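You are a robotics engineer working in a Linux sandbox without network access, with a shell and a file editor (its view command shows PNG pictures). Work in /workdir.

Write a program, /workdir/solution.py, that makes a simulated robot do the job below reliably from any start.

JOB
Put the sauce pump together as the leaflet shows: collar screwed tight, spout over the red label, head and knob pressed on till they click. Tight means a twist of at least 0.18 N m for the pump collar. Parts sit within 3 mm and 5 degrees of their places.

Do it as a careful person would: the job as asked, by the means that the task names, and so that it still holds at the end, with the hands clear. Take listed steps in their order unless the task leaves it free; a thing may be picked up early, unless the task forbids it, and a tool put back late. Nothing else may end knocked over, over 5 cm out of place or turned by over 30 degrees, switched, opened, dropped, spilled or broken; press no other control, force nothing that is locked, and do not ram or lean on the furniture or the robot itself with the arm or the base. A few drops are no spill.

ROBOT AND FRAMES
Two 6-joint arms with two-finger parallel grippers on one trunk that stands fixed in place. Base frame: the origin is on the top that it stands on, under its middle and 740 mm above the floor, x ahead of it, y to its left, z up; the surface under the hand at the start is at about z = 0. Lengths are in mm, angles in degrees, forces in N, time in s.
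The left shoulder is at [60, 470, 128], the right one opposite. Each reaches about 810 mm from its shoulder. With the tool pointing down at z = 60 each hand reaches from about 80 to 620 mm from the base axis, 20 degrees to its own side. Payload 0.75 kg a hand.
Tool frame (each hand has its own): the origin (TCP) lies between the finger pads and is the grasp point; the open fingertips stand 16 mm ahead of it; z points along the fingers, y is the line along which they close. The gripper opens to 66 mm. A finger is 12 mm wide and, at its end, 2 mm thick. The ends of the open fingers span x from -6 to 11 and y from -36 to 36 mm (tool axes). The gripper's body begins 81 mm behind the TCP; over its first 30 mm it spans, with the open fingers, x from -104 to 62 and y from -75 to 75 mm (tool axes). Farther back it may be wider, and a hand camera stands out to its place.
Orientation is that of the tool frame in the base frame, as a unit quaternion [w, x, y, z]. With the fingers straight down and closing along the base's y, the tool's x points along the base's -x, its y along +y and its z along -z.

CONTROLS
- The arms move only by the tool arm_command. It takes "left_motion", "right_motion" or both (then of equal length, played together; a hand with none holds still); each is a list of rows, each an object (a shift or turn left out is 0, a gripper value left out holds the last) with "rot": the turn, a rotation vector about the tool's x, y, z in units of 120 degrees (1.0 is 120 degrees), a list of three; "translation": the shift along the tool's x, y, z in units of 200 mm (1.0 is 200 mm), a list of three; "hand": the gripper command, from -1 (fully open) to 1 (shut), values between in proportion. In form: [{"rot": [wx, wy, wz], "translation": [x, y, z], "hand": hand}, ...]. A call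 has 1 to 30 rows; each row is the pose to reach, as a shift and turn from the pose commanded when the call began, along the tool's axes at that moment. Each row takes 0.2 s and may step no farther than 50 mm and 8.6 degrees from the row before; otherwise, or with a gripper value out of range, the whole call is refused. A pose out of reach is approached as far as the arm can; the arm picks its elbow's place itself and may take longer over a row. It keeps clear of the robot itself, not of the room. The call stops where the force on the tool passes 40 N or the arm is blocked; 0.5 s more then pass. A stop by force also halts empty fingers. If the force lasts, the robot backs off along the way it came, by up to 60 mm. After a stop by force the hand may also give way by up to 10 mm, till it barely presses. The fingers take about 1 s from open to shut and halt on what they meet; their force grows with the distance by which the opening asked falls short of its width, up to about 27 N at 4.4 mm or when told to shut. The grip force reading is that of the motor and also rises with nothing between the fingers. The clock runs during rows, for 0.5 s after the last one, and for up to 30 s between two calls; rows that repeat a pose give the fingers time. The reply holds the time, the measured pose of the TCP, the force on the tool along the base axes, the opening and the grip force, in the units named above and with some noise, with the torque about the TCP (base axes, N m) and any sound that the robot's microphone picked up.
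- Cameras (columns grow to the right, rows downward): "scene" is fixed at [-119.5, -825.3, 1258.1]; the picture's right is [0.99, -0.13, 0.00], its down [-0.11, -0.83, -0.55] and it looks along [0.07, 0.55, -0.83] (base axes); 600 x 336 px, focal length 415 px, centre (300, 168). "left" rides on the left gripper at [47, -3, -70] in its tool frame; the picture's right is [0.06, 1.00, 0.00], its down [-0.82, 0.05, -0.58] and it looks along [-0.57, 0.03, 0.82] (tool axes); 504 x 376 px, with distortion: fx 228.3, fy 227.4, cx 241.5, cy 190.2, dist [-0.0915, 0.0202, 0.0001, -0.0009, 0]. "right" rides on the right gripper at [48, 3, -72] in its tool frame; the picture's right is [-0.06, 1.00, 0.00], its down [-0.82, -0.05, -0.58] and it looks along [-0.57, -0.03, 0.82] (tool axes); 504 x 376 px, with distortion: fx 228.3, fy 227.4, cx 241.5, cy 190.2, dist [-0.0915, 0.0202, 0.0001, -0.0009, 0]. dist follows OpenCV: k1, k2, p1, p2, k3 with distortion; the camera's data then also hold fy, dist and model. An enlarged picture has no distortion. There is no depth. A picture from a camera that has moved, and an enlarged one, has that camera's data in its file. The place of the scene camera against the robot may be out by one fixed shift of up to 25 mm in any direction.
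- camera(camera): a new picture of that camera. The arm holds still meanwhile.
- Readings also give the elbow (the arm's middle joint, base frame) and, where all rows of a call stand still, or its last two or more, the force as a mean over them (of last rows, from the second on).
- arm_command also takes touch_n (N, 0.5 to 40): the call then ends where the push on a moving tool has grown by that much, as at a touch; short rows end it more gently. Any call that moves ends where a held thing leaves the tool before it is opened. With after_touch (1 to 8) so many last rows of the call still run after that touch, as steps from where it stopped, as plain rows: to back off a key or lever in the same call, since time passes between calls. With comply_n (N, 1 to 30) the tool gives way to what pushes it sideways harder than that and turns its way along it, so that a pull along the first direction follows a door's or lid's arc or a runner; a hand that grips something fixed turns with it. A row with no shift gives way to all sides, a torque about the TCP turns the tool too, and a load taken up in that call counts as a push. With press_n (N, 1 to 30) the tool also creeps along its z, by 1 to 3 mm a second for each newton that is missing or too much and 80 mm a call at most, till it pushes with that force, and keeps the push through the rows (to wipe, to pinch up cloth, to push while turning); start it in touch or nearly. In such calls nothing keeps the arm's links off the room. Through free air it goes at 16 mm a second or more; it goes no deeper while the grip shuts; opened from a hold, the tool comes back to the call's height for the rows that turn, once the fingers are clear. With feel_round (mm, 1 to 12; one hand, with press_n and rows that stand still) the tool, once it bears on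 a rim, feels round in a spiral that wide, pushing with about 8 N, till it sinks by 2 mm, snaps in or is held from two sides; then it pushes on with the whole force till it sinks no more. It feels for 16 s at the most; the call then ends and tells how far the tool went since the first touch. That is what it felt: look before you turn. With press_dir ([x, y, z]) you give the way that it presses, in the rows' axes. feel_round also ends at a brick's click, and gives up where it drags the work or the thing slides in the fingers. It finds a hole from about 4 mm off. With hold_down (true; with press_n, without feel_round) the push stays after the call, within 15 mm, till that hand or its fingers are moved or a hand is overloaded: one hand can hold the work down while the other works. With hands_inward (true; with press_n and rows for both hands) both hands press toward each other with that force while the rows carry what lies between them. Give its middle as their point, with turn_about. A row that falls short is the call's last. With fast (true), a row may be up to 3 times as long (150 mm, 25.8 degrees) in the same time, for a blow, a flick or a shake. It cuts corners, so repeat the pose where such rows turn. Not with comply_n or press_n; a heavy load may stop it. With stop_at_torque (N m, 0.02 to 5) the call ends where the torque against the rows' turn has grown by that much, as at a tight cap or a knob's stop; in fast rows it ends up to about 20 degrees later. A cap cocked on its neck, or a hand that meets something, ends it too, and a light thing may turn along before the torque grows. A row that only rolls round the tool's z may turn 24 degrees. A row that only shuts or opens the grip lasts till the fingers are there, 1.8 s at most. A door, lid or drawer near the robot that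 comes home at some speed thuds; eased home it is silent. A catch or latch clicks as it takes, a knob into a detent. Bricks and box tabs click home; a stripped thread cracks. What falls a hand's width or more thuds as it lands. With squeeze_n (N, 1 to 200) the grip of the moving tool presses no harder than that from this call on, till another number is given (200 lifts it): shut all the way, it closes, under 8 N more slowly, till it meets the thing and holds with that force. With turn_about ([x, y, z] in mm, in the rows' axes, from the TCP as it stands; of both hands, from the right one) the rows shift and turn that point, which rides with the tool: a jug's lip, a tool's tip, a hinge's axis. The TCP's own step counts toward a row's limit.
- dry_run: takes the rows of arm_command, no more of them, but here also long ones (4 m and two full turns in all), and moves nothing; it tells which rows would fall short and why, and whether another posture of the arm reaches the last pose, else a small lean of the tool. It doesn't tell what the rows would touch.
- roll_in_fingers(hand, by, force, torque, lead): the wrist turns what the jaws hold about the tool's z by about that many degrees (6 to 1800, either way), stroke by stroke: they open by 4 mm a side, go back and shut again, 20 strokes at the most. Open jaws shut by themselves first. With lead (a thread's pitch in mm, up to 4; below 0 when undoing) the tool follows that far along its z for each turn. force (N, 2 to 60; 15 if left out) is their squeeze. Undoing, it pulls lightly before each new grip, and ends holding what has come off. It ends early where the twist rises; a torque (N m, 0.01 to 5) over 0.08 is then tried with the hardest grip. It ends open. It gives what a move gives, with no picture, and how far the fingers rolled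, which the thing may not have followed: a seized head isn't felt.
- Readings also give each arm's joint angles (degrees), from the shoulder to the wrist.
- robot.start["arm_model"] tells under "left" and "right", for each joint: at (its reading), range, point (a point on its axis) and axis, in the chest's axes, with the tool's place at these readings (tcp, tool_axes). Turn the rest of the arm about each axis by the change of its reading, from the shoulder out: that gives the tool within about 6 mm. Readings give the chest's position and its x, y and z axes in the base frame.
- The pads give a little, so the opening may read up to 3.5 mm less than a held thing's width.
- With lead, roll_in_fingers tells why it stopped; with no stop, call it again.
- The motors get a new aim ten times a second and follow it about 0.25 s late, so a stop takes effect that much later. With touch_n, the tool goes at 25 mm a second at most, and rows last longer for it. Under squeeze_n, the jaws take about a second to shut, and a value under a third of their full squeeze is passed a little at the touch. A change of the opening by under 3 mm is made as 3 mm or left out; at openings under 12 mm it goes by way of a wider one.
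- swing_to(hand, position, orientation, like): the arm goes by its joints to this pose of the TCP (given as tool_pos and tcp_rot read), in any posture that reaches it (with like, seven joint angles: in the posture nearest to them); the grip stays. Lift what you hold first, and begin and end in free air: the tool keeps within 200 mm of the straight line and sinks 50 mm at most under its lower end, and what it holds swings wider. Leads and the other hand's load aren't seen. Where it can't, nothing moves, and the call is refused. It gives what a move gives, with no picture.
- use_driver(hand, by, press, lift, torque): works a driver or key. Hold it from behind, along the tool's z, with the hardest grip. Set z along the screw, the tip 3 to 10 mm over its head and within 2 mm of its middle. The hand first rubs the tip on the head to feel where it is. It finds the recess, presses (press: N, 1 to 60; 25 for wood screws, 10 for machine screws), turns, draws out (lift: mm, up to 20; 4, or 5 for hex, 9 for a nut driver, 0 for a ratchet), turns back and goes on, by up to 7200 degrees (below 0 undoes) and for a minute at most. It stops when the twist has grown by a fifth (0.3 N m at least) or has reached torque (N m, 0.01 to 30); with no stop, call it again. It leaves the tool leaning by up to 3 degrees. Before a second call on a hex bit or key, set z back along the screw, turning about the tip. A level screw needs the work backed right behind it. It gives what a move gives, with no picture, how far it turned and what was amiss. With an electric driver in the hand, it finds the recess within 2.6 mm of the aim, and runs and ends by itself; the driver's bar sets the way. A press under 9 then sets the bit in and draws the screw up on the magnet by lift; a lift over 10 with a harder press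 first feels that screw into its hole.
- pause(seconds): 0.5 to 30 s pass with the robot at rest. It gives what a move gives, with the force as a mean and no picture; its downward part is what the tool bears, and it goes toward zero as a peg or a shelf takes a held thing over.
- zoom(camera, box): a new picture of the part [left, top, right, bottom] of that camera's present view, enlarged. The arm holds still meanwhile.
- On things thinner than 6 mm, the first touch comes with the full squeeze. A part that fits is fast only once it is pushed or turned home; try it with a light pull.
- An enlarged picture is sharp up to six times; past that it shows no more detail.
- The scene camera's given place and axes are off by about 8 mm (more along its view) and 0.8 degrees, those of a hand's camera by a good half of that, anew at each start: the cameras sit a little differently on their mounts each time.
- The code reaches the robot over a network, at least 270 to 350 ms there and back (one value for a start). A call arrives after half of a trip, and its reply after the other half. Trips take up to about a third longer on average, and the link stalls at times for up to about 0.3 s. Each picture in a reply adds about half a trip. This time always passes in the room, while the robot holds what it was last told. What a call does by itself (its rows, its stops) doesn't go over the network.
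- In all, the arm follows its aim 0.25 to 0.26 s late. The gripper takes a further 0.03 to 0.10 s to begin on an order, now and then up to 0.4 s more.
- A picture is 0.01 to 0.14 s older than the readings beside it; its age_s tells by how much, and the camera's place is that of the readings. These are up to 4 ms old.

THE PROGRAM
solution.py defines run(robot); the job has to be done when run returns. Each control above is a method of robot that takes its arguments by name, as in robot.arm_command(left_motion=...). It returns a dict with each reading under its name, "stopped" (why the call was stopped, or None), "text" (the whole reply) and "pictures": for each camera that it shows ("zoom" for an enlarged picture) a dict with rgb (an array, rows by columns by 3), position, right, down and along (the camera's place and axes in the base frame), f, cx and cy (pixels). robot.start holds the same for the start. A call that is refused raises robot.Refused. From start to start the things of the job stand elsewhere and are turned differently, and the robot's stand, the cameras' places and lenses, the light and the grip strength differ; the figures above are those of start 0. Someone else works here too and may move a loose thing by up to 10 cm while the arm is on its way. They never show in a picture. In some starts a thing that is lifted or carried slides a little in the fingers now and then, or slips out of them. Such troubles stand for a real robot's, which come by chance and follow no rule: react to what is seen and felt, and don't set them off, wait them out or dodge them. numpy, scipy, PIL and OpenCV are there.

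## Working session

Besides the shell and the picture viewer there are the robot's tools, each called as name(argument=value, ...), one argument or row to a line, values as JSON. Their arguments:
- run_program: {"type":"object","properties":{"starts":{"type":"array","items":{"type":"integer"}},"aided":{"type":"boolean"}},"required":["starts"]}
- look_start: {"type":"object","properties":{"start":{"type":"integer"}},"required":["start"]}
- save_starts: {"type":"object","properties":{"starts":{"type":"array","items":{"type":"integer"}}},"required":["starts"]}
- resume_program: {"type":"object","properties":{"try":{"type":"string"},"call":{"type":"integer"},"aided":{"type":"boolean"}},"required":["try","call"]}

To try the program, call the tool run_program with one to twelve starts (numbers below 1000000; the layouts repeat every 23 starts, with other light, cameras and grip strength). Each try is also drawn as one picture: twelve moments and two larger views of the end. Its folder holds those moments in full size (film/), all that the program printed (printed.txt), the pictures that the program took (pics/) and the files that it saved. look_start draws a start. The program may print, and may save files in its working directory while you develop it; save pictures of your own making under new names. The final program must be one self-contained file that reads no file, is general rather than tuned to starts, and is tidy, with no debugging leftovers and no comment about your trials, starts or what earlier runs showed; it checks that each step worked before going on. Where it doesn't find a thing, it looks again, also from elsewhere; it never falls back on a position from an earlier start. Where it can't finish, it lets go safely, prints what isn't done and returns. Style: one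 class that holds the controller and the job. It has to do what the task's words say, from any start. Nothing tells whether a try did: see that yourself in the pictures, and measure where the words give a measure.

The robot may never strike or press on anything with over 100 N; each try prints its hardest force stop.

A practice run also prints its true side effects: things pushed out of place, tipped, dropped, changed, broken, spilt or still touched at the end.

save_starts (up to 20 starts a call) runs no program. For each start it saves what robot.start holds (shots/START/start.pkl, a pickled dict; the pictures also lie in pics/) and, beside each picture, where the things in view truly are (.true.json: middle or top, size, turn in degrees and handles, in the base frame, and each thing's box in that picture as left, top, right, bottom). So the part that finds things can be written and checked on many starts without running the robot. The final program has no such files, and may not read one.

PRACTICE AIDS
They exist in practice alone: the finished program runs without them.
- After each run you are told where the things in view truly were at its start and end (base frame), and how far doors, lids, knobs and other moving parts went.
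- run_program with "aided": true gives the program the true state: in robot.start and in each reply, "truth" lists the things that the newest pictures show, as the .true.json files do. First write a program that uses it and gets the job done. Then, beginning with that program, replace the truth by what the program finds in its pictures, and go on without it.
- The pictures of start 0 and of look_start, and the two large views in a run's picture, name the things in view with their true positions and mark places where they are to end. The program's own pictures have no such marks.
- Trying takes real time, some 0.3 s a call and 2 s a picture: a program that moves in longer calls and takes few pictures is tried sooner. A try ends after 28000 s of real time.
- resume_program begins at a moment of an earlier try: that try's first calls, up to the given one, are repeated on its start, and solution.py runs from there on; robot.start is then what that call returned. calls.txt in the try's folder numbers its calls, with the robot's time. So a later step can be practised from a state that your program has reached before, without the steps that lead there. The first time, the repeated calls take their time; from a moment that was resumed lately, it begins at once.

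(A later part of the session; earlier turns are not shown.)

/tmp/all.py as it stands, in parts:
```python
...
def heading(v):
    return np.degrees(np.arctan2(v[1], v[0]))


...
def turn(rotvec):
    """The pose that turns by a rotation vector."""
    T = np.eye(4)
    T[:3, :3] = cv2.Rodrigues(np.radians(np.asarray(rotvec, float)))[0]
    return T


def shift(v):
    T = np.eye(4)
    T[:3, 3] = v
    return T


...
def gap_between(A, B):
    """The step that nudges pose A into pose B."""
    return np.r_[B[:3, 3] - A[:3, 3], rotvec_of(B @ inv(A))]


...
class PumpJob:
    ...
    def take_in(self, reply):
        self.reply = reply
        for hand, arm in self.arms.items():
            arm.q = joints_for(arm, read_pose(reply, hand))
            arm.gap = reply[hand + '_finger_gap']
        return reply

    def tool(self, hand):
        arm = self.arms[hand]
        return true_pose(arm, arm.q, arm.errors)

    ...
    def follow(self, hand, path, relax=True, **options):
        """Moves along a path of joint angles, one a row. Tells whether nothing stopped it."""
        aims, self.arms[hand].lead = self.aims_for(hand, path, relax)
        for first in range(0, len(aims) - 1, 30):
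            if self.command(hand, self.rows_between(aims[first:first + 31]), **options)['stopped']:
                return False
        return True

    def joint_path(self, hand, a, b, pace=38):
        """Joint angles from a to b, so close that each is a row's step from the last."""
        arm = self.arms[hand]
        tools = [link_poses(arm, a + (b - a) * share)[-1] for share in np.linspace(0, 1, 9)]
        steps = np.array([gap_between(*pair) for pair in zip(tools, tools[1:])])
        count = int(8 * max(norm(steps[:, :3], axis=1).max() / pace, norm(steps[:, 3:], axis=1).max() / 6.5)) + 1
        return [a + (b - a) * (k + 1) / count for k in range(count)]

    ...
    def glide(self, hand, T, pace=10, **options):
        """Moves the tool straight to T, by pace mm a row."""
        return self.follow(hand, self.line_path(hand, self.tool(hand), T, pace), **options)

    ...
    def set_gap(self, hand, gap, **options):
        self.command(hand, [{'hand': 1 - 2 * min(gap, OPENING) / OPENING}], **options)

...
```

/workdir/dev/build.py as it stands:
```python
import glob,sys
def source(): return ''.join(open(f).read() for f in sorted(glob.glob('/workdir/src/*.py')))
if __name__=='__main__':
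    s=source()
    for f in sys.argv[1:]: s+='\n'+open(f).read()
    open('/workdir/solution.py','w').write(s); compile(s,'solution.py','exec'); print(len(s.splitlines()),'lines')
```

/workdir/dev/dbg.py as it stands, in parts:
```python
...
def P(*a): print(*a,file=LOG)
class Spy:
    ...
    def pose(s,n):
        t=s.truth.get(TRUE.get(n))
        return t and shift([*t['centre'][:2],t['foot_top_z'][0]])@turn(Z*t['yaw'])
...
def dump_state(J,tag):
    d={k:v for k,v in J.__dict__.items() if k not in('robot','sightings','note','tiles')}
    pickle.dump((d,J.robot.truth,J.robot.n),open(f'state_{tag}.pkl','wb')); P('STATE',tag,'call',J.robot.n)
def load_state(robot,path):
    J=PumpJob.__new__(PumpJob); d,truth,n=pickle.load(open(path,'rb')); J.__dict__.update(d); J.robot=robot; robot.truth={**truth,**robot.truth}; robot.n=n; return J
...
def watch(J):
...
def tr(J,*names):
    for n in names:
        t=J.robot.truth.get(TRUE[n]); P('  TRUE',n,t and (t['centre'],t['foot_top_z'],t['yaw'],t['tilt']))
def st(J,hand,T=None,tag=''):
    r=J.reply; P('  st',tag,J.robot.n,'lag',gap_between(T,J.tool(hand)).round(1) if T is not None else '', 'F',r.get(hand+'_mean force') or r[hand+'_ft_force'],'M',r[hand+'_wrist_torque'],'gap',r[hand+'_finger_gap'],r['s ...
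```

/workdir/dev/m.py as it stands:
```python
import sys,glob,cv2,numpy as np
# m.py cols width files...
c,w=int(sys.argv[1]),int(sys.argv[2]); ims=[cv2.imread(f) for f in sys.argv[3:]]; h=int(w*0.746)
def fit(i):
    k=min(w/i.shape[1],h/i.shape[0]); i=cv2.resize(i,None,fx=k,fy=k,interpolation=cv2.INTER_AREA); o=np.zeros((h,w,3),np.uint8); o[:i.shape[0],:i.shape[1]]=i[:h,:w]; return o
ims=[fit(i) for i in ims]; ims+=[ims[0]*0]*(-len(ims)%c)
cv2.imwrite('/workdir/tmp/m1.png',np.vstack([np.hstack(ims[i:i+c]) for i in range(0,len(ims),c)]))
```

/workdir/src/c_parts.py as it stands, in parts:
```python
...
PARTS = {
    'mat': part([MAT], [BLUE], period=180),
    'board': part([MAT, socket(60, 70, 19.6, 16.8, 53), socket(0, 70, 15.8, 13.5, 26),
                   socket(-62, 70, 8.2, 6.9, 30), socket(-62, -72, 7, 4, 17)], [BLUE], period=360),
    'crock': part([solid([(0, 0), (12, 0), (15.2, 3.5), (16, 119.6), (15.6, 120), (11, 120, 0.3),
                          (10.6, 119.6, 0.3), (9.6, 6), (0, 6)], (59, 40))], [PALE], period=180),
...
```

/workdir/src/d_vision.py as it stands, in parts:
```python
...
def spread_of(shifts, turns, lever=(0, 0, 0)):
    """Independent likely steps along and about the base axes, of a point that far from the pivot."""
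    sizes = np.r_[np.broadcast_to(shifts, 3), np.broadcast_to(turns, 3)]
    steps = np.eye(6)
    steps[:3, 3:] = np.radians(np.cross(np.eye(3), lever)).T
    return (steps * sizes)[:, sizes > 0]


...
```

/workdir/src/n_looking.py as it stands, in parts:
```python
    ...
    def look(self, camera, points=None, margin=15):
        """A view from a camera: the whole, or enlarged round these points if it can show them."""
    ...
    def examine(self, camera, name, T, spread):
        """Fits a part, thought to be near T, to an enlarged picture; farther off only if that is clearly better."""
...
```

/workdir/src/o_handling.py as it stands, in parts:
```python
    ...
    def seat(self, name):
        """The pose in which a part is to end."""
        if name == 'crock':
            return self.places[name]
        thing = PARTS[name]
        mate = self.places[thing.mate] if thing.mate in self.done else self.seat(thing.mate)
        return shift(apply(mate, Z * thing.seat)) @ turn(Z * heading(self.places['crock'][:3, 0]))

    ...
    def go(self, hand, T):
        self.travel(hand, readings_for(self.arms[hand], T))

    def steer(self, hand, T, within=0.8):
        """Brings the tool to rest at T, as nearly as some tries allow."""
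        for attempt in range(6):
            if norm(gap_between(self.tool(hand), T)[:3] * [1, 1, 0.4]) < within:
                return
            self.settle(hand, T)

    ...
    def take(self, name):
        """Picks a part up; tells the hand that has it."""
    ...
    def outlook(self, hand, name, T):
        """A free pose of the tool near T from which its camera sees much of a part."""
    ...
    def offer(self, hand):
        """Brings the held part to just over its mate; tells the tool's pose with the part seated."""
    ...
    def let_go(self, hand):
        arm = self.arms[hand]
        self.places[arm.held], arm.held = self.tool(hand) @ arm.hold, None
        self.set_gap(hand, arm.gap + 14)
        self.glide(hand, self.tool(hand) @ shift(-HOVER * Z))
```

```bash
cd /workdir; cat runs/017_start6/log.txt; ls runs/017_start6/pics | tail -4; python3 dev/m.py 6 280 runs/017_start6/fits/*.jpg $(ls runs/017_start6/pics/*_right.png | tail -7)
```

```text
grip spring left 0 44 1.0
  fit 136 spring left 0.65 670 moved [ 0.  -0.6 -0.6 -0.6 -0.4  0. ] tilt 0.7 vs truth [ 0.5  0.6 -0.6] 0
  fit 138 spring left 0.69 780 moved [ 0.1 -0.3 -0.2 -0.4 -0.2 -0. ] tilt 1.1 vs truth [ 0.5  0.3 -0.8] 0
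at grip [ 0.15 -0.34  1.12 -0.12 -0.05  0.02]
gap 22.9 24 26.6
gap 22.9
  fit 144 spring left 0.56 674 moved [ 0.5 -0.9 -0.3 -1.5 -1.4  0.1] tilt 2.6 vs truth [ 0.8 -0.9 -1.1] 1
  fit 146 spring left 0.57 717 moved [-0.8  0.6  0.3  2.   0.4 -0.3] tilt 1.8 vs truth [ 0.4  0.6 -0.3] 3
  fit 147 cylinder left 0.55 146 moved [-0.1 -0.3 -0.2  0.   0.  -0. ] tilt 0.2 vs truth [-0.2  1.5  0.6] 0
cpu 3.89703115
  st over 154 lag [-0.3  0.3  0.2  0.1  0.1 -0. ] F [2.0, -7.0, 2.0] M [0.07, 0.08, -0.04] gap 22.9  []
  TRUE spring ([150.0, 53.0, 189.0], [158.0, 220.0], 161.0, 1)
  TRUE cylinder ([151.0, 52.0, 87.0], [23.0, 151.0], -128.0, 0)
  st h94 155 lag [ 0.2  0.   1.7 -0.1 -0.1 -0.1] F [0.0, -3.3, 0.8] M [0.05, 0.06, 0.05] gap 22.9  []
  st h88 156 lag [ 0.   0.  -1.2  0.2  0.   0.2] F [0.4, 0.5, -1.3] M [-0.06, -0.1, 0.1] gap 22.9  []
  st h78 157 lag [-0.3 -0.9 -0.  -0.2  0.2 -0.3] F [2.5, -9.2, 2.3] M [0.1, -0.02, 0.09] gap 22.9  []
  st h58 158 lag [-0.3  1.6  1.   0.1 -0.1  0.2] F [-1.0, 0.5, -0.3] M [0.0, -0.07, 0.05] gap 22.9  []
  st h55 159 lag [ 1.   1.3 -1.3 -0.1  0.1 -0. ] F [-0.1, 0.9, -1.4] M [0.01, -0.1, 0.02] gap 22.9  []
  fit 164 spring left 0.00 0 moved [ 0.  0.  0.  0.  0. -0.] tilt 0.0 vs truth [ 0.8 -0.6 -5.4] 0
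  TRUE spring ([150.0, 54.0, 90.0], [59.0, 121.0], 160.0, 0)
  TRUE cylinder ([151.0, 53.0, 87.0], [23.0, 151.0], -128.0, 0)
  TRUE crock ([151.0, 52.0, 60.0], [0.0, 120.0], 41.0, 0)
STATE spring call 164
grip piston left 0 34 0.99
  fit 168 piston left 0.72 199 moved [ 1.5 -0.7  0.2 -0.  -0.1  0. ] tilt 0.1 vs truth [1.9 0.4 0.2] 0
  fit 170 piston left 0.71 233 moved [ 0.1 -0.   0.1  0.  -0.1  0. ] tilt 0.1 vs truth [2.  0.4 0.3] 0
at grip [-0.52  0.37  0.14  0.08  0.13 -0.06]
gap 12.5 14 27.0
gap 12.5
  fit 175 piston left 0.72 185 moved [ 0.1 -0.2  0.1  0.5 -0.4  0.1] tilt 0.7 vs truth [1.3 0.7 0.8] 1
  fit 177 piston left 0.76 195 moved [-1.1 -0.4  0.1 -0.4  1.   0.1] tilt 1.1 vs truth [0.1 1.2 1.1] 1
  fit 178 cylinder left 0.89 136 moved [-0.2  1.1 -0.9  0.   0.  -0. ] tilt 0.1 vs truth [-0.4  1.6 -0.3] 0
cpu 1.6894221169999994
  st over 180 lag [-0.5  0.3 -1.3  0.3 -0.1  0. ] F [2.0, -7.2, 2.1] M [0.07, 0.08, 0.01] gap 12.5  []
  TRUE piston ([150.0, 55.0, 197.0], [154.0, 240.0], 48.0, 1)
  TRUE cylinder ([151.0, 53.0, 87.0], [23.0, 151.0], -128.0, 0)
  st h20.5 181 lag [ 2.2  0.5  1.2 -0.1  0.1  0.1] F [0.9, -7.8, 1.2] M [0.09, -0.04, 0.06] gap 12.5  []
  st h14.5 182 lag [-0.1 -0.4 -2.  -0.2 -0.1  0. ] F [0.2, -2.7, -2.9] M [-0.28, -0.03, -0.06] gap 12.7  []
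  st h4.5 183 lag [-0.3 -0.6  2.1 -0.2 -0.1  0.1] F [0.9, -2.7, -0.5] M [-0.06, -0.13, 0.02] gap 12.5  []
  st h0 184 lag [-0.5  0.1  4.6 -0.6 -0.1 -0. ] F [-0.4, 1.0, -0.2] M [-0.25, -0.12, 0.04] gap 12.5  []
  fit 189 piston left 0.65 239 moved [-0.2  0.8 -0.2 -0.1  0.1 -0. ] tilt 0.8 vs truth [-0.1  1.3  1.5] 0
  TRUE piston ([150.0, 54.0, 172.0], [129.0, 215.0], 48.0, 0)
  TRUE cylinder ([150.0, 53.0, 87.0], [23.0, 151.0], -129.0, 0)
  TRUE crock ([151.0, 52.0, 60.0], [0.0, 120.0], 41.0, 0)
STATE piston call 189
grip collar left 0 66.0 0.96
  fit 193 collar left 0.65 254 moved [-0.5 -0.8  0.2  0.2 -0.1 -0. ] tilt 0.2 vs truth [-0.   0.3  0.2] 0
  fit 195 collar left 0.65 304 moved [-0.  -0.1  0.3  0.  -0.1 -0. ] tilt 0.4 vs truth [-0.   0.2  0.5] 0
at grip [ 0.25 -2.1   1.09 -0.39 -0.03 -0.16]
gap 51.2 54 26.9
gap 51.2
  fit 201 collar left 0.61 300 moved [-1.3 -0.2  0.4 -0.3  0.1 -0.5] tilt 0.2 vs truth [-0.3 -0.1  0.6] 0
  fit 203 collar left 0.71 300 moved [-0.1 -0.6  0.2 -0.2  0.  -0.1] tilt 0.3 vs truth [0.6 1.9 1. ] 0
  fit 204 piston left 0.67 246 moved [ 0.1  0.5 -0.1  0.1 -0.   0. ] tilt 0.7 vs truth [0.  1.7 1.4] 0
  st over 206 lag [-0.4  0.3 -1.6  0.3 -0.1 -0.3] F [-0.3, -1.3, -0.9] M [-0.04, -0.04, 0.06] gap 51.2  []
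  TRUE collar ([150.0, 55.0, 210.0], [197.0, 224.0], -93.0, 1)
  TRUE piston ([150.0, 54.0, 172.0], [129.0, 215.0], 48.0, 0)
STATE over call 206
  st h53.5 207 lag [ 0.9 -0.5  1.4 -0.2  0.   0.3] F [2.4, -8.7, 2.7] M [0.05, 0.09, -0.07] gap 51.2  []
  TRUE collar ([151.0, 54.0, 199.0], [186.0, 213.0], -93.0, 0)
  TRUE piston ([150.0, 54.0, 172.0], [129.0, 215.0], 48.0, 0)
  st h45.5 209 lag [-1.2  0.3  0.8 -0.2 -0.1 -0.4] F [0.2, -1.9, -1.0] M [-0.05, -0.08, 0.08] gap 51.2  []
  TRUE collar ([149.0, 55.0, 191.0], [177.0, 204.0], -93.0, 0)
  TRUE piston ([150.0, 54.0, 173.0], [129.0, 216.0], 48.0, 1)
  st h36.5 211 lag [-0.4  2.  -1.8  0.7  0.3  0.4] F [-0.4, 2.2, -3.2] M [0.0, 0.08, -0.01] gap 51.2  []
  TRUE collar ([150.0, 57.0, 179.0], [165.0, 193.0], -93.0, 1)
  TRUE piston ([150.0, 55.0, 173.0], [129.0, 217.0], 48.0, 3)
  st h21.5 213 lag [-0.4 -0.7 -0.1 -0.3 -0.2 -0.2] F [0.4, -1.6, -0.1] M [0.01, -0.09, 0.04] gap 51.2  []
  TRUE collar ([150.0, 54.0, 166.0], [153.0, 179.0], -93.0, 0)
  TRUE piston ([150.0, 54.0, 172.0], [129.0, 215.0], 48.0, 1)
  st h15 215 lag [ 0.5 -0.8  1.7 -0.1  0.1  0.1] F [0.0, -1.9, -0.1] M [0.08, -0.05, 0.02] gap 51.2  []
  TRUE collar ([150.0, 54.0, 161.0], [148.0, 175.0], -93.0, 0)
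  TRUE piston ([150.0, 54.0, 172.0], [129.0, 215.0], 48.0, 1)
  st h8 217 lag [ 0.  -0.4  0.3 -0.2 -0.2 -0.2] F [0.0, -1.8, 0.3] M [0.02, 0.05, 0.03] gap 51.2  []
  TRUE collar ([150.0, 55.0, 153.0], [139.0, 166.0], -93.0, 0)
  TRUE piston ([150.0, 54.0, 172.0], [129.0, 215.0], 48.0, 1)
  st h4 219 lag [ 0.6 -1.1  2.8 -0.6  0.1  0. ] F [-1.1, 2.6, -1.0] M [-0.27, -0.09, -0.02] gap 51.2  []
  TRUE collar ([150.0, 54.0, 151.0], [138.0, 165.0], -93.0, 0)
  TRUE piston ([150.0, 54.0, 172.0], [129.0, 215.0], 48.0, 1)
258_left.json
258_left.png
260_left.json
260_left.pngls: cannot access 'runs/017_start6/pics/*_right.png': No such file or directory
```

View /workdir/tmp/m1.png

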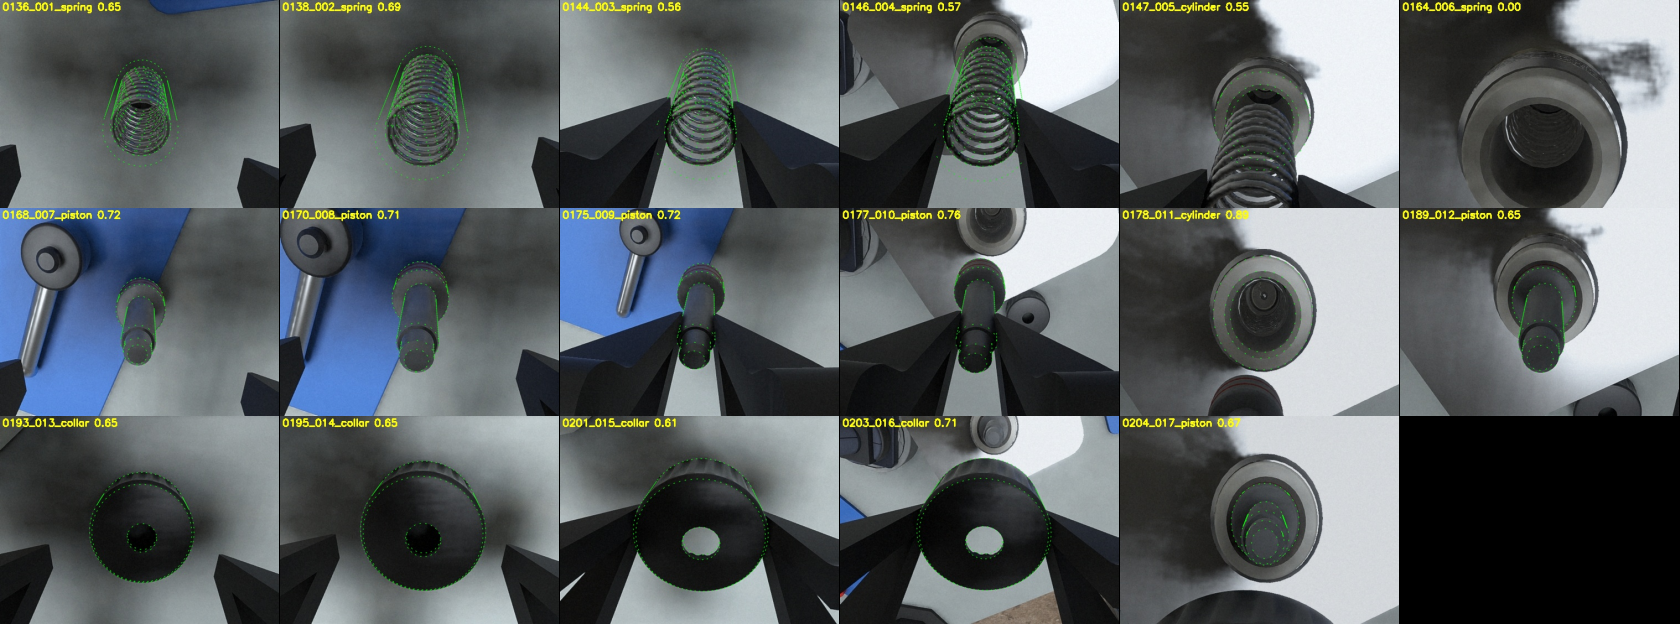

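```bash
cd /workdir
tail -3 runs/017_start6/calls.txt; cat > tmp/x7.py <<'E'
def run(robot):
    robot=Spy(robot); J=load_state(robot,'/workdir/runs/017_start6/state_over.pkl'); J.take_in(robot.start); watch(J); hand='left'; arm=J.arms[hand]
    robot.n=220; P(robot.start['text'])
    C=J.tool(hand)@arm.hold; axis=J.seat('collar')[:3,3]; P(arm.q, C[:3,3],axis)
    for stroke in range(5):
        while abs(arm.q[5])<150 or k==0:
            k=1
            T=J.tool(hand); C=T@arm.hold
            G=shift([*axis[:2],C[2,3]-3])@turn(Z*(heading(C[:3,0])-45))@inv(arm.hold)
            ok=J.glide(hand,G,13,stop_at_torque=0.3); st(J,hand,G,f'q5 {arm.q[5]:.0f} z {(J.tool(hand)@arm.hold)[2,3]:.1f}'); J.look(hand); tr(J,'collar','crock')
            if not ok: P(J.reply['text']); dump_state(J,'tight'); return
        C=J.tool(hand)@arm.hold; J.set_gap(hand,66)
        q=arm.q.copy(); q[5]*=-0.9; J.follow(hand,J.joint_path(hand,arm.q,q))
        T=J.tool(hand); G=shift([*axis[:2],C[2,3]])@turn(Z*heading((T@arm.hold)[:3,0]))@inv(arm.hold); J.steer(hand,G); J.set_gap(hand,0); k=0
E
sed -i 's/robot.n=220;/robot.n=220; k=0;/' tmp/x7.py; python3 dev/build.py dev/dbg.py tmp/x7.py
```

```text
218 502.4 s camera
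219 504.3 s arm_command
220 504.6 s camera
1390 lines
```

resume_program(
  try="017_start6",
  call=220,
  aided=true,
)

```text
start 6: the program ran to its end; ended at 731 s after 86 calls; force stops 0; side effects: sauce pump collar is still touched; picture: runs/018_start6/film.png
truly, at the start (base frame, mm): sauce crock middle [150.0, 52.0, 60.0], turned 41.0 degrees; crock lid middle [-129.0, -205.0, 23.0], turned 53.0 degrees; pump cylinder middle [117.0, 360.0, 64.0], turned -116.0 degrees; valve ball middle [330.0, 155.0, 16.0], turned 140.0 degrees; pump spring middle [340.0, 46.0, 31.0], turned -175.0 degrees; pump piston middle [387.0, 284.0, 51.0], turned 111.0 degrees; portion ring middle [267.0, 182.0, 15.0], turned 45.0 degrees; pump collar middle [223.0, -51.0, 13.0], turned -101.0 degrees; spout head middle [372.0, 233.0, 28.0], turned 45.0 degrees; pump knob middle [-103.0, -340.0, 17.0], turned -35.0 degrees; blue peg board middle [311.0, 226.0, 27.0], turned 45.0 degrees; glass cloth middle [432.0, 489.0, 24.0], its own corners [[409.0, 392.0, 13.0], [349.0, 513.0, 1.0], [442.0, 507.0, 58.0], [584.0, 455.0, 2.0]], 25% lying open
truly, at the end (base frame, mm): sauce crock middle [150.0, 54.0, 60.0], turned 39.0 degrees; crock lid middle [150.0, 54.0, 127.0], turned -140.0 degrees; pump piston middle [150.0, 54.0, 158.0], turned 58.0 degrees; portion ring middle [267.0, 182.0, 15.0], turned 45.0 degrees; pump collar middle [150.0, 54.0, 142.0], turned -104.0 degrees; spout head middle [372.0, 233.0, 28.0], turned 45.0 degrees; pump knob middle [-103.0, -340.0, 17.0], turned -35.0 degrees; blue peg board middle [311.0, 226.0, 27.0], turned 45.0 degrees; sauce pump leaflet middle [-229.0, 121.0, 133.0], turned 48.0 degrees; blue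 lid board middle [-95.0, -230.0, 8.0], turned 53.0 degrees
```

```bash
cd /workdir; grep -v crock runs/018_start6/log.txt | awk '/^  st/{printf "%s", $0; next} {print}' | cut -c1-230; grep 'TRUE crock' runs/018_start6/log.txt | uniq -c
```

```text
taken
[76.75 13.82 83.97  1.56 82.89 -1.11] [150.64  53.3  140.51] [150.03  55.23 132.48]
  st q5 -46 z 140.2 221 lag [ 0.6 -1.2  2.7 -0.4  0.1 -0.1] F [0.6, -6.4, 5.2] M [0.06, 0.4, -0.09] gap 51.2  []  TRUE collar ([150.0, 54.0, 149.0], [136.0, 162.0], -138.0, 0)
  st q5 -90 z 140.2 223 lag [ 0.1 -0.2  3.1 -0.8 -0.4  0.1] F [1.4, -7.0, 9.1] M [0.54, 0.22, -0.05] gap 51.2  []  TRUE collar ([150.0, 54.0, 149.0], [136.0, 163.0], 177.0, 1)
  st q5 -135 z 139.4 225 lag [ 1.  -0.1  2.2 -0.1  0.2  0.2] F [-0.1, -1.5, 8.3] M [-0.22, 0.08, 0.05] gap 51.2  []  TRUE collar ([150.0, 55.0, 148.0], [135.0, 162.0], 132.0, 0)
  st q5 -175 z 139.1 227 lag [ 1.1 -0.1  2.6 -0.5 -0.2  6. ] F [2.2, -6.0, 8.5] M [-0.17, 0.39, 0.12] gap 51.2  []  TRUE collar ([150.0, 55.0, 148.0], [135.0, 161.0], 93.0, 0)
  st q5 111 z 138.8 235 lag [ 0.4 -0.2  2.7 -0.3  0.1  0.1] F [-0.3, 0.1, -0.8] M [-0.12, -0.18, 0.08] gap 52.8  []  TRUE collar ([150.0, 55.0, 149.0], [136.0, 162.0], -180.0, 0)
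  st q5 66 z 138.5 237 lag [-0.1  0.3  2.7 -0.4 -0.  -0.3] F [0.9, -3.2, 5.8] M [0.15, -0.05, -0.02] gap 52.8  []  TRUE collar ([150.0, 55.0, 148.0], [135.0, 162.0], 135.0, 0)
  st q5 22 z 138.2 239 lag [-0.  -0.3  2.7  0.1 -0.1  0.3] F [1.4, -1.4, 8.4] M [0.07, 0.12, 0.12] gap 52.8  []  TRUE collar ([150.0, 55.0, 148.0], [135.0, 161.0], 90.0, 0)
  st q5 -23 z 137.8 241 lag [ 0.4  0.3  2.6 -0.7 -0.1 -0.1] F [1.7, -2.5, 9.6] M [0.25, 0.22, 0.07] gap 52.8  []  TRUE collar ([150.0, 55.0, 148.0], [135.0, 161.0], 45.0, 0)
  st q5 -68 z 137.2 243 lag [ 1.3  0.1  2.5 -0.1 -0.2  0. ] F [-0.1, 6.9, 8.5] M [-0.06, -0.11, 0.04] gap 52.8  []  TRUE collar ([150.0, 55.0, 148.0], [134.0, 161.0], 0.0, 0)
  st q5 -112 z 136.6 245 lag [ 1.4 -0.2  2.4 -0.6 -0.4  0.3] F [0.0, 4.8, 11.5] M [-0.05, -0.08, -0.01] gap 52.8  []  TRUE collar ([150.0, 54.0, 147.0], [134.0, 160.0], -45.0, 0)
  st q5 -158 z 136.2 247 lag [ 1.5 -0.8  2.6 -0.4  0.1  0. ] F [1.1, 1.5, 15.3] M [0.09, 0.0, -0.03] gap 52.8  []  TRUE collar ([150.0, 54.0, 147.0], [134.0, 160.0], -90.0, 0)
  st q5 96 z 135.7 257 lag [ 1.  -0.2  2.8 -0.2 -0.1  0.4] F [2.6, -3.8, 4.8] M [0.2, 0.23, 0.06] gap 52.8  []  TRUE collar ([150.0, 55.0, 147.0], [133.0, 160.0], -133.0, 0)
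  st q5 51 z 135.3 259 lag [ 0.4 -0.5  2.6 -0.5 -0.3 -0.8] F [2.4, -3.7, 6.6] M [0.25, 0.06, -0.08] gap 52.8  []  TRUE collar ([150.0, 55.0, 146.0], [133.0, 159.0], -179.0, 0)
  st q5 6 z 134.9 261 lag [-0.  -0.4  2.6 -0.3  0.1  0.5] F [2.6, -3.9, 7.3] M [-0.01, 0.02, 0.11] gap 52.8  []  TRUE collar ([150.0, 55.0, 146.0], [133.0, 159.0], 137.0, 0)
  st q5 -38 z 134.6 263 lag [-0.7  0.1  2.7 -0.4 -0.1  0. ] F [1.9, -2.3, 11.5] M [0.36, 0.2, 0.08] gap 52.8  []  TRUE collar ([150.0, 55.0, 146.0], [132.0, 159.0], 91.0, 0)
  st q5 -83 z 133.9 265 lag [-0.3  0.3  2.3 -0.4 -0.1 -0.3] F [-0.1, 1.6, 10.7] M [0.19, 0.11, 0.05] gap 52.8  []  TRUE collar ([150.0, 55.0, 145.0], [132.0, 159.0], 46.0, 0)
  st q5 -128 z 133.6 267 lag [ 0.   0.7  2.8 -0.2  0.2  0.3] F [-0.2, 1.7, 16.9] M [0.33, 0.09, 0.03] gap 52.8  []  TRUE collar ([150.0, 55.0, 145.0], [132.0, 158.0], 1.0, 0)
  st q5 -173 z 133.2 269 lag [ 0.5  0.5  2.6 -0.3 -0.1 -0.1] F [-1.3, 4.9, 16.5] M [0.12, -0.18, 0.09] gap 52.8  []  TRUE collar ([150.0, 55.0, 145.0], [132.0, 158.0], -44.0, 0)
  st q5 110 z 133.4 277 lag [ 0.1 -0.7  2.6 -0.6  0.2  0.4] F [0.8, -2.6, 2.8] M [0.24, 0.27, -0.07] gap 52.8  []  TRUE collar ([149.0, 55.0, 144.0], [131.0, 158.0], -88.0, 0)
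  st q5 65 z 132.8 279 lag [-0.  -0.5  2.4 -0.5 -0.1 -0.2] F [1.2, -3.0, 7.2] M [-0.02, 0.22, -0.03] gap 52.8  []  TRUE collar ([149.0, 55.0, 144.0], [131.0, 157.0], -133.0, 0)
  st q5 20 z 132.5 281 lag [-0.4 -0.8  2.7 -0.1 -0.1  0. ] F [-1.0, 4.8, 4.3] M [-0.19, 0.02, 0.02] gap 52.8  []  TRUE collar ([149.0, 55.0, 144.0], [131.0, 157.0], -179.0, 0)
  st q5 -24 z 131.9 283 lag [-0.5 -0.2  2.5 -0.3 -0.1  0.1] F [-0.4, -0.5, 10.7] M [0.2, -0.03, 0.05] gap 52.8  []  TRUE collar ([149.0, 55.0, 143.0], [130.0, 157.0], 136.0, 0)
  st q5 -69 z 131.7 285 lag [-0.4  0.   2.8 -0.5  0.1 -0.2] F [-0.7, -1.4, 13.7] M [0.06, -0.08, 0.02] gap 52.8  []  TRUE collar ([149.0, 55.0, 143.0], [130.0, 156.0], 91.0, 0)
  st q5 -114 z 131.2 287 lag [ 0.1  0.   2.5 -0.4 -0.2  0. ] F [-1.5, 2.8, 13.9] M [0.01, 0.01, 0.0] gap 52.8  []  TRUE collar ([149.0, 55.0, 143.0], [130.0, 156.0], 46.0, 0)
  st q5 -159 z 130.5 289 lag [ 0.6 -0.3  2.4 -0.2 -0.1  0.2] F [-2.2, 4.6, 14.2] M [-0.07, 0.0, 0.15] gap 52.8  []  TRUE collar ([149.0, 55.0, 143.0], [129.0, 156.0], 1.0, 0)
  st q5 97 z 131.0 301 lag [ 0.6 -0.7  3.  -0.7 -0.   0.4] F [0.9, -2.4, 2.0] M [0.25, 0.23, 0.11] gap 52.8  []  TRUE collar ([149.0, 55.0, 143.0], [129.0, 156.0], -43.0, 0)
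  st q5 52 z 130.1 303 lag [ 0.2 -1.3  2.2 -0.2 -0.1 -0.2] F [1.0, -2.9, 3.8] M [-0.11, 0.07, 0.1] gap 52.8  []  TRUE collar ([150.0, 55.0, 142.0], [129.0, 155.0], -88.0, 0)
  st q5 37 z 129.0 305 lag [ 0.3 -0.6  1.9 -0.2 -0.1 29.3] F [2.9, -4.9, 3.1] M [0.07, 0.02, -0.56] gap 52.8 stopped in row 5 (left hand): the torque grew by the amount asked; the commanded pose is now the measured one []  TRUE co
clock: 730.4
left_tool_pos: [152.1, 56.4, 153.1]
left_tcp_rot: [-0.02, 0.338, 0.941, -0.001]
left_ft_force: [2.9, -4.9, 3.1]
left_wrist_torque: [0.07, 0.02, -0.56]
left_finger_gap: 52.8
left_gripper_force: 26.8
left_joint angles: [76.5, 14.4, 0.0, 85.4, 2.0, 81.4, 36.7]
left_elbow: [91.1, 341.0, 404.0]
right_tool_pos: [302.6, -469.3, 321.1]
right_tcp_rot: [-0.006, -0.002, 1.0, -0.001]
right_ft_force: [0.4, -0.4, 0.6]
right_wrist_torque: [-0.01, 0.0, 0.01]
right_finger_gap: 65.5
right_gripper_force: 0.0
right_joint angles: [0.2, -19.0, 0.0, 91.6, -0.1, 108.1, -0.1]
right_elbow: [18.9, -469.8, 431.0]
left joints allow a turn about the tool's z of: [210.0, -130.0]
chest position: [0.1, -0.1, 127.9]
chest axes: [[1.0, 0.0, 0.0], [0.0, 1.0, 0.0], [0.0, 0.0, 1.0]]
stopped in row 5 (left hand): the torque grew by the amount asked; the commanded pose is now the measured one
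STATE tight call 306
      2   TRUE crock ([150.0, 53.0, 60.0], [0.0, 120.0], 41.0, 0)
      2   TRUE crock ([150.0, 54.0, 60.0], [0.0, 120.0], 41.0, 0)
     21   TRUE crock ([150.0, 55.0, 60.0], [0.0, 120.0], 41.0, 0)
      2   TRUE crock ([150.0, 54.0, 60.0], [0.0, 120.0], 41.0, 0)
      1   TRUE crock ([150.0, 54.0, 60.0], [0.0, 120.0], 39.0, 0)
```

```bash
cd /workdir
cat > tmp/x8.py <<'E'
def run(robot):
    robot=Spy(robot); J=load_state(robot,'/workdir/runs/018_start6/state_tight.pkl'); J.take_in(robot.start); watch(J); J.keep=1; hand='left'; arm=J.arms[hand]
    J.let_go(hand); J.done.append('collar'); J.set_gap(hand,66)
    J.places['piston']=shift(-14*Z)@J.places['piston']
    J.go(hand,J.outlook(hand,'piston',shift(30*Z)@J.tool(hand)))
    for n in ('lid','collar','piston'): J.places[n]=J.examine(hand,n,J.places[n],spread_of([1,1,2],[.5,.5,1.5])).pose
    J.places['crock']=J.places['lid']@shift(-112*Z)@turn(180*Z); P(heading(J.places['crock'][:3,0]))
    PARTS['ring'].seat=39.6; PARTS['ring'].drop=20
    name='ring'; thing=PARTS[name]
    hand=J.take(name); T=J.offer(hand); rise=thing.entry-thing.seat
    for h in (rise-6,rise-14,rise-20,15,8,3):
        G=shift(Z*h)@T; J.glide(hand,G,3); st(J,hand,G,f'h{h}'); J.look(hand); tr(J,name,'piston')
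    J.let_go(hand); J.done.append(name); J.set_gap(hand,66)
    J.places[name]=J.examine(hand,name,J.places[name],spread_of([1,1,2],1)).pose
    name='head'; thing=PARTS[name]
    J.places['head']=shift([0.4,1.1,0])@robot.pose('head')@shift(30.5*Y)
    hand=J.take(name); T=J.offer(hand); rise=thing.entry-thing.seat; dump_state(J,'over'); pickle.dump(T,open('T.pkl','wb'))
    for h in (rise-3,rise-7,0,-5,-10,-15,-20,-25,-30,-35):
        G=shift(Z*h)@T; J.glide(hand,G,2); st(J,hand,G,f'h{h}'); P([l for l in J.reply['text'].splitlines() if not l.startswith(('left_','right_','chest','clock','left j'))]); J.look(hand); tr(J,name,'piston','ring')
        if gap_between(G,J.tool(hand))[2]>12: break
    J.glide(hand,shift(Z*3)@T,3); J.look(hand); tr(J,name,'piston'); J.let_go(hand); J.done.append(name); J.set_gap(hand,66)
    J.places[name]=J.examine(hand,name,J.places[name],spread_of([1,1,3],1)).pose; tr(J,name,'piston','crock'); dump_state(J,'head')
E
python3 dev/build.py dev/dbg.py tmp/x8.py; python3 dev/m.py 7 240 runs/018_start6/pics/*_left.png
```

```text
1398 lines
```

resume_program(
  try="018_start6",
  call=306,
  aided=true,
)

```text
start 6: the program ran to its end; ended at 897 s after 89 calls; force stops 0; side effects: none; picture: runs/019_start6/film.png
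truly, at the start (base frame, mm): sauce crock middle [150.0, 52.0, 60.0], turned 41.0 degrees; crock lid middle [-129.0, -205.0, 23.0], turned 53.0 degrees; pump cylinder middle [117.0, 360.0, 64.0], turned -116.0 degrees; valve ball middle [330.0, 155.0, 16.0], turned 140.0 degrees; pump spring middle [340.0, 46.0, 31.0], turned -175.0 degrees; pump piston middle [387.0, 284.0, 51.0], turned 111.0 degrees; portion ring middle [267.0, 182.0, 15.0], turned 45.0 degrees; pump collar middle [223.0, -51.0, 13.0], turned -101.0 degrees; spout head middle [372.0, 233.0, 28.0], turned 45.0 degrees; pump knob middle [-103.0, -340.0, 17.0], turned -35.0 degrees; blue peg board middle [311.0, 226.0, 27.0], turned 45.0 degrees; glass cloth middle [432.0, 489.0, 24.0], its own corners [[409.0, 392.0, 13.0], [349.0, 513.0, 1.0], [442.0, 507.0, 58.0], [584.0, 455.0, 2.0]], 25% lying open
truly, at the end (base frame, mm): sauce crock middle [150.0, 55.0, 60.0], turned 39.0 degrees; crock lid middle [150.0, 56.0, 127.0], turned -141.0 degrees; pump piston middle [150.0, 56.0, 158.0], turned 66.0 degrees; portion ring middle [150.0, 56.0, 162.0], turned 33.0 degrees; pump collar middle [150.0, 56.0, 142.0], turned -104.0 degrees; spout head middle [172.0, 35.0, 208.0], turned 47.0 degrees; pump knob middle [-103.0, -340.0, 17.0], turned -35.0 degrees; blue peg board middle [309.0, 226.0, 27.0], turned 45.0 degrees; sauce pump leaflet middle [-229.0, 121.0, 133.0], turned 48.0 degrees; blue lid board middle [-95.0, -230.0, 8.0], turned 53.0 degrees
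```

```bash
cd /workdir; cut -c1-220 runs/019_start6/log.txt; python3 dev/m.py 7 250 runs/019_start6/fits/*.jpg $(ls runs/019_start6/pics/*_left.png | tail -11)
```

```text
  fit 311 lid left 0.78 159 moved [-0.9  1.5 -0.1 -0.   0.1 -1.2] tilt 0.1 vs truth [-0.2  1.5  0.6] 0
  fit 312 collar left 0.60 287 moved [-0.4  1.8  0.2  0.  -0.   0. ] tilt 0.2 vs truth [-0.   1.3  0.3] 0
  fit 313 piston left 0.46 156 moved [-0.  -0.2  0.3  0.3 -0.2  0. ] tilt 0.4 vs truth [0.  1.5 1.7] 0
39.5547101536103
grip ring left 0 48 0.99
  fit 317 ring left 0.80 176 moved [ 0.7 -0.4 -0.3  0.   0.1  0. ] tilt 0.1 vs truth [ 1.2  0.8 -0.3] 0
  fit 319 ring left 0.76 234 moved [ 0.  -0.2  0.   0.2  0.1 -0. ] tilt 0.3 vs truth [ 1.2  0.6 -0.3] 0
at grip [-0.38  0.68 -0.21 -0.08  0.05  0.  ]
gap 26.3 28 27.3
gap 26.3
  fit 325 ring left 0.44 307 moved [-0.4 -0.8 -0.  -0.7 -0.1  0.1] tilt 0.7 vs truth [ 1.5  0.5 -0.7] 0
  fit 327 ring left 0.49 314 moved [-0.4 -0.3 -0.4 -0.1 -0.1  0. ] tilt 0.2 vs truth [-0.1  0.8 -0.1] 1
  fit 328 piston left 0.83 154 moved [-0.1  0.2  0.1  0.1  0.3 -0. ] tilt 0.3 vs truth [-0.   1.7  1.7] 0
  st h40.4 333 lag [ 0.6 -1.2  1.5 -0.2 -0.2  0. ] F [2.2, -7.5, 2.9] M [0.06, 0.08, -0.04] gap 26.3  []
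  TRUE ring ([150.0, 53.0, 205.0], [198.0, 212.0], 25.0, 0)
  TRUE piston ([150.0, 54.0, 158.0], [115.0, 201.0], 58.0, 0)
  st h32.4 335 lag [-0.8  1.6 -0.3  0.2  0.1 -0. ] F [-0.1, 3.0, -2.4] M [-0.07, -0.09, -0.03] gap 26.3  []
  TRUE ring ([149.0, 57.0, 196.0], [188.0, 203.0], 25.0, 1)
  TRUE piston ([150.0, 54.0, 158.0], [115.0, 201.0], 58.0, 0)
  st h26.4 337 lag [-0.2  0.7  0.8  0.   0.2 -0. ] F [-0.6, 4.6, -1.8] M [0.03, -0.08, 0.02] gap 26.3  []
  TRUE ring ([149.0, 55.0, 190.0], [183.0, 198.0], 25.0, 0)
  TRUE piston ([150.0, 55.0, 158.0], [115.0, 201.0], 58.0, 1)
  st h15 339 lag [ 0.  -1.9  6.7 -0.7 -0.2 -0.1] F [1.1, -4.6, 9.3] M [0.25, 0.01, -0.01] gap 26.3  []
  TRUE ring ([150.0, 53.0, 185.0], [178.0, 192.0], 25.0, 0)
  TRUE piston ([150.0, 54.0, 158.0], [115.0, 201.0], 58.0, 1)
  st h8 341 lag [ 0.2 -0.7  3.1 -0.9 -0.   0.1] F [1.3, -3.5, 9.2] M [0.13, -0.02, 0.0] gap 26.3  []
  TRUE ring ([150.0, 54.0, 175.0], [167.0, 182.0], 25.0, 0)
  TRUE piston ([150.0, 54.0, 158.0], [115.0, 201.0], 58.0, 0)
  st h3 343 lag [ 0.1  0.4 -0.8 -0.  -0.  -0. ] F [-1.5, 4.1, 1.5] M [-0.2, 0.02, 0.02] gap 26.3  []
  TRUE ring ([150.0, 55.0, 166.0], [159.0, 173.0], 25.0, 0)
  TRUE piston ([150.0, 55.0, 158.0], [115.0, 201.0], 58.0, 0)
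  fit 348 ring left 0.72 234 moved [-0.  -0.2  0.6  0.6  0.2 -0. ] tilt 0.6 vs truth [0.  0.8 0.1] 1
grip head left 0 48 0.98
  fit 352 head left 0.65 173 moved [ 1.  -1.  -0.3  0.1 -0.  -0. ] tilt 0.1 vs truth [ 1.8 -0.3 -0.8] 0
  fit 354 head left 0.61 209 moved [ 0.  -0.6 -0.1  0.1  0.1 -0.2] tilt 0.1 vs truth [ 1.9 -0.9 -0.8] 0
at grip [ 0.46  0.14 -0.58 -0.17 -0.1  -0.1 ]
gap 26.5 28 27.2
gap 26.5
  fit 362 head left 0.56 236 moved [-1.1 -0.4 -0.   0.   0.3 -0.3] tilt 0.6 vs truth [ 1.5 -1.3 -0.2] 1
  fit 364 head left 0.52 233 moved [ 0.  -0.8 -3.2  4.7  2.2 -0.2] tilt 5.3 vs truth [ 0.3  0.7 -0.1] 5
  fit 365 piston left 0.74 137 moved [-0.4  0.4  0.3  0.1  0.  -0. ] tilt 0.2 vs truth [-0.4  2.   2. ] 0
STATE over call 369
  st h9.5 370 lag [ 0.3 -1.6  0.5 -0.2  0.   0.1] F [2.1, -7.1, 3.4] M [0.11, -0.03, -0.11] gap 26.5  []
[]
  TRUE head ([169.0, 30.0, 220.0], [200.0, 240.0], 39.0, 0)
  TRUE piston ([150.0, 54.0, 158.0], [115.0, 201.0], 58.0, 0)
  TRUE ring ([150.0, 55.0, 166.0], [158.0, 173.0], 25.0, 1)
  st h5.5 372 lag [ 0.1  1.3  2.2 -0.6 -0.2 -0. ] F [1.6, -5.3, 3.4] M [0.07, -0.05, -0.01] gap 26.5  []
[]
  TRUE head ([169.0, 33.0, 218.0], [197.0, 238.0], 39.0, 1)
  TRUE piston ([150.0, 55.0, 158.0], [115.0, 201.0], 58.0, 1)
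  TRUE ring ([150.0, 55.0, 166.0], [159.0, 173.0], 25.0, 0)
  st h0 374 lag [-0.3  0.2  4.3 -0.4 -0.1  0. ] F [0.0, 0.0, 4.2] M [0.06, 0.0, -0.03] gap 26.5  []
[]
  TRUE head ([168.0, 32.0, 214.0], [195.0, 234.0], 39.0, 1)
  TRUE piston ([149.0, 55.0, 158.0], [115.0, 201.0], 58.0, 1)
  TRUE ring ([149.0, 55.0, 166.0], [159.0, 173.0], 25.0, 1)
  st h-5 376 lag [ 0.3 -0.9  8.1 -1.  -0.2  0.1] F [2.0, -4.0, 14.1] M [0.21, 0.1, -0.06] gap 26.5  []
[]
  TRUE head ([169.0, 30.0, 214.0], [193.0, 234.0], 39.0, 1)
  TRUE piston ([150.0, 54.0, 158.0], [115.0, 201.0], 58.0, 0)
  TRUE ring ([150.0, 54.0, 166.0], [158.0, 173.0], 25.0, 1)
  st h-10 378 lag [ 0.3 -1.5  8.1 -1.3 -0.4 -0.3] F [0.4, -1.9, 19.9] M [0.07, -0.07, 0.0] gap 26.5  ['heard: snap']
['heard: snap']
  TRUE head ([169.0, 30.0, 208.0], [188.0, 228.0], 39.0, 1)
  TRUE piston ([150.0, 54.0, 158.0], [115.0, 201.0], 58.0, 0)
  TRUE ring ([150.0, 54.0, 166.0], [158.0, 173.0], 25.0, 1)
  st h-15 380 lag [ 0.3 -0.3  0.  -0.3  0.1  0. ] F [0.2, -2.0, 17.9] M [-0.17, -0.12, 0.0] gap 25.2  []
[]
  TRUE head ([172.0, 35.0, 208.0], [189.0, 228.0], 48.0, 0)
  TRUE piston ([150.0, 55.0, 158.0], [115.0, 201.0], 67.0, 0)
  TRUE ring ([150.0, 55.0, 166.0], [158.0, 173.0], 34.0, 1)
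  st h-20 382 lag [ 0.4 -1.1  4.8 -0.5 -0.   0. ] F [-0.2, -1.1, 23.9] M [-0.13, -0.04, -0.02] gap 25.0  []
[]
  TRUE head ([172.0, 34.0, 208.0], [189.0, 228.0], 48.0, 0)
  TRUE piston ([150.0, 54.0, 158.0], [115.0, 201.0], 67.0, 0)
  TRUE ring ([150.0, 55.0, 166.0], [158.0, 173.0], 34.0, 1)
  st h-25 384 lag [-0.3  0.8 -5.2  0.6 -0.   0.1] F [-0.5, 0.8, 15.5] M [-0.3, -0.14, -0.06] gap 22.1  []
[]
  TRUE head ([172.0, 35.0, 208.0], [189.0, 228.0], 48.0, 0)
  TRUE piston ([150.0, 55.0, 158.0], [115.0, 201.0], 67.0, 0)
  TRUE ring ([150.0, 55.0, 162.0], [155.0, 169.0], 33.0, 0)
  st h-30 386 lag [-0.3  1.  -0.3  0.2 -0.1  0. ] F [1.7, -3.7, 19.5] M [0.18, -0.07, -0.04] gap 22.1  []
[]
  TRUE head ([172.0, 35.0, 208.0], [189.0, 228.0], 48.0, 0)
  TRUE piston ([150.0, 55.0, 158.0], [115.0, 201.0], 66.0, 0)
  TRUE ring ([150.0, 55.0, 162.0], [155.0, 169.0], 33.0, 0)
  st h-35 388 lag [ 0.  -0.4  4.5 -0.4  0.1  0.1] F [0.6, -0.6, 23.3] M [-0.2, -0.13, -0.08] gap 22.1  []
[]
  TRUE head ([173.0, 33.0, 208.0], [188.0, 228.0], 48.0, 1)
  TRUE piston ([150.0, 54.0, 158.0], [115.0, 201.0], 66.0, 1)
  TRUE ring ([150.0, 54.0, 162.0], [155.0, 169.0], 33.0, 0)
  TRUE head ([172.0, 34.0, 214.0], [193.0, 235.0], 48.0, 2)
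  TRUE piston ([149.0, 56.0, 165.0], [121.0, 208.0], 66.0, 1)
  fit 395 head left 0.53 252 moved [ 3.9  0.8 23.4 -2.4 -0.7  6.9] tilt 1.2 vs truth [ 0.5  0.5 -0.2] 1
  TRUE head ([172.0, 35.0, 208.0], [187.0, 228.0], 47.0, 1)
  TRUE piston ([150.0, 56.0, 158.0], [115.0, 201.0], 66.0, 0)
  TRUE crock ([150.0, 55.0, 60.0], [0.0, 120.0], 39.0, 0)
STATE head call 395
```

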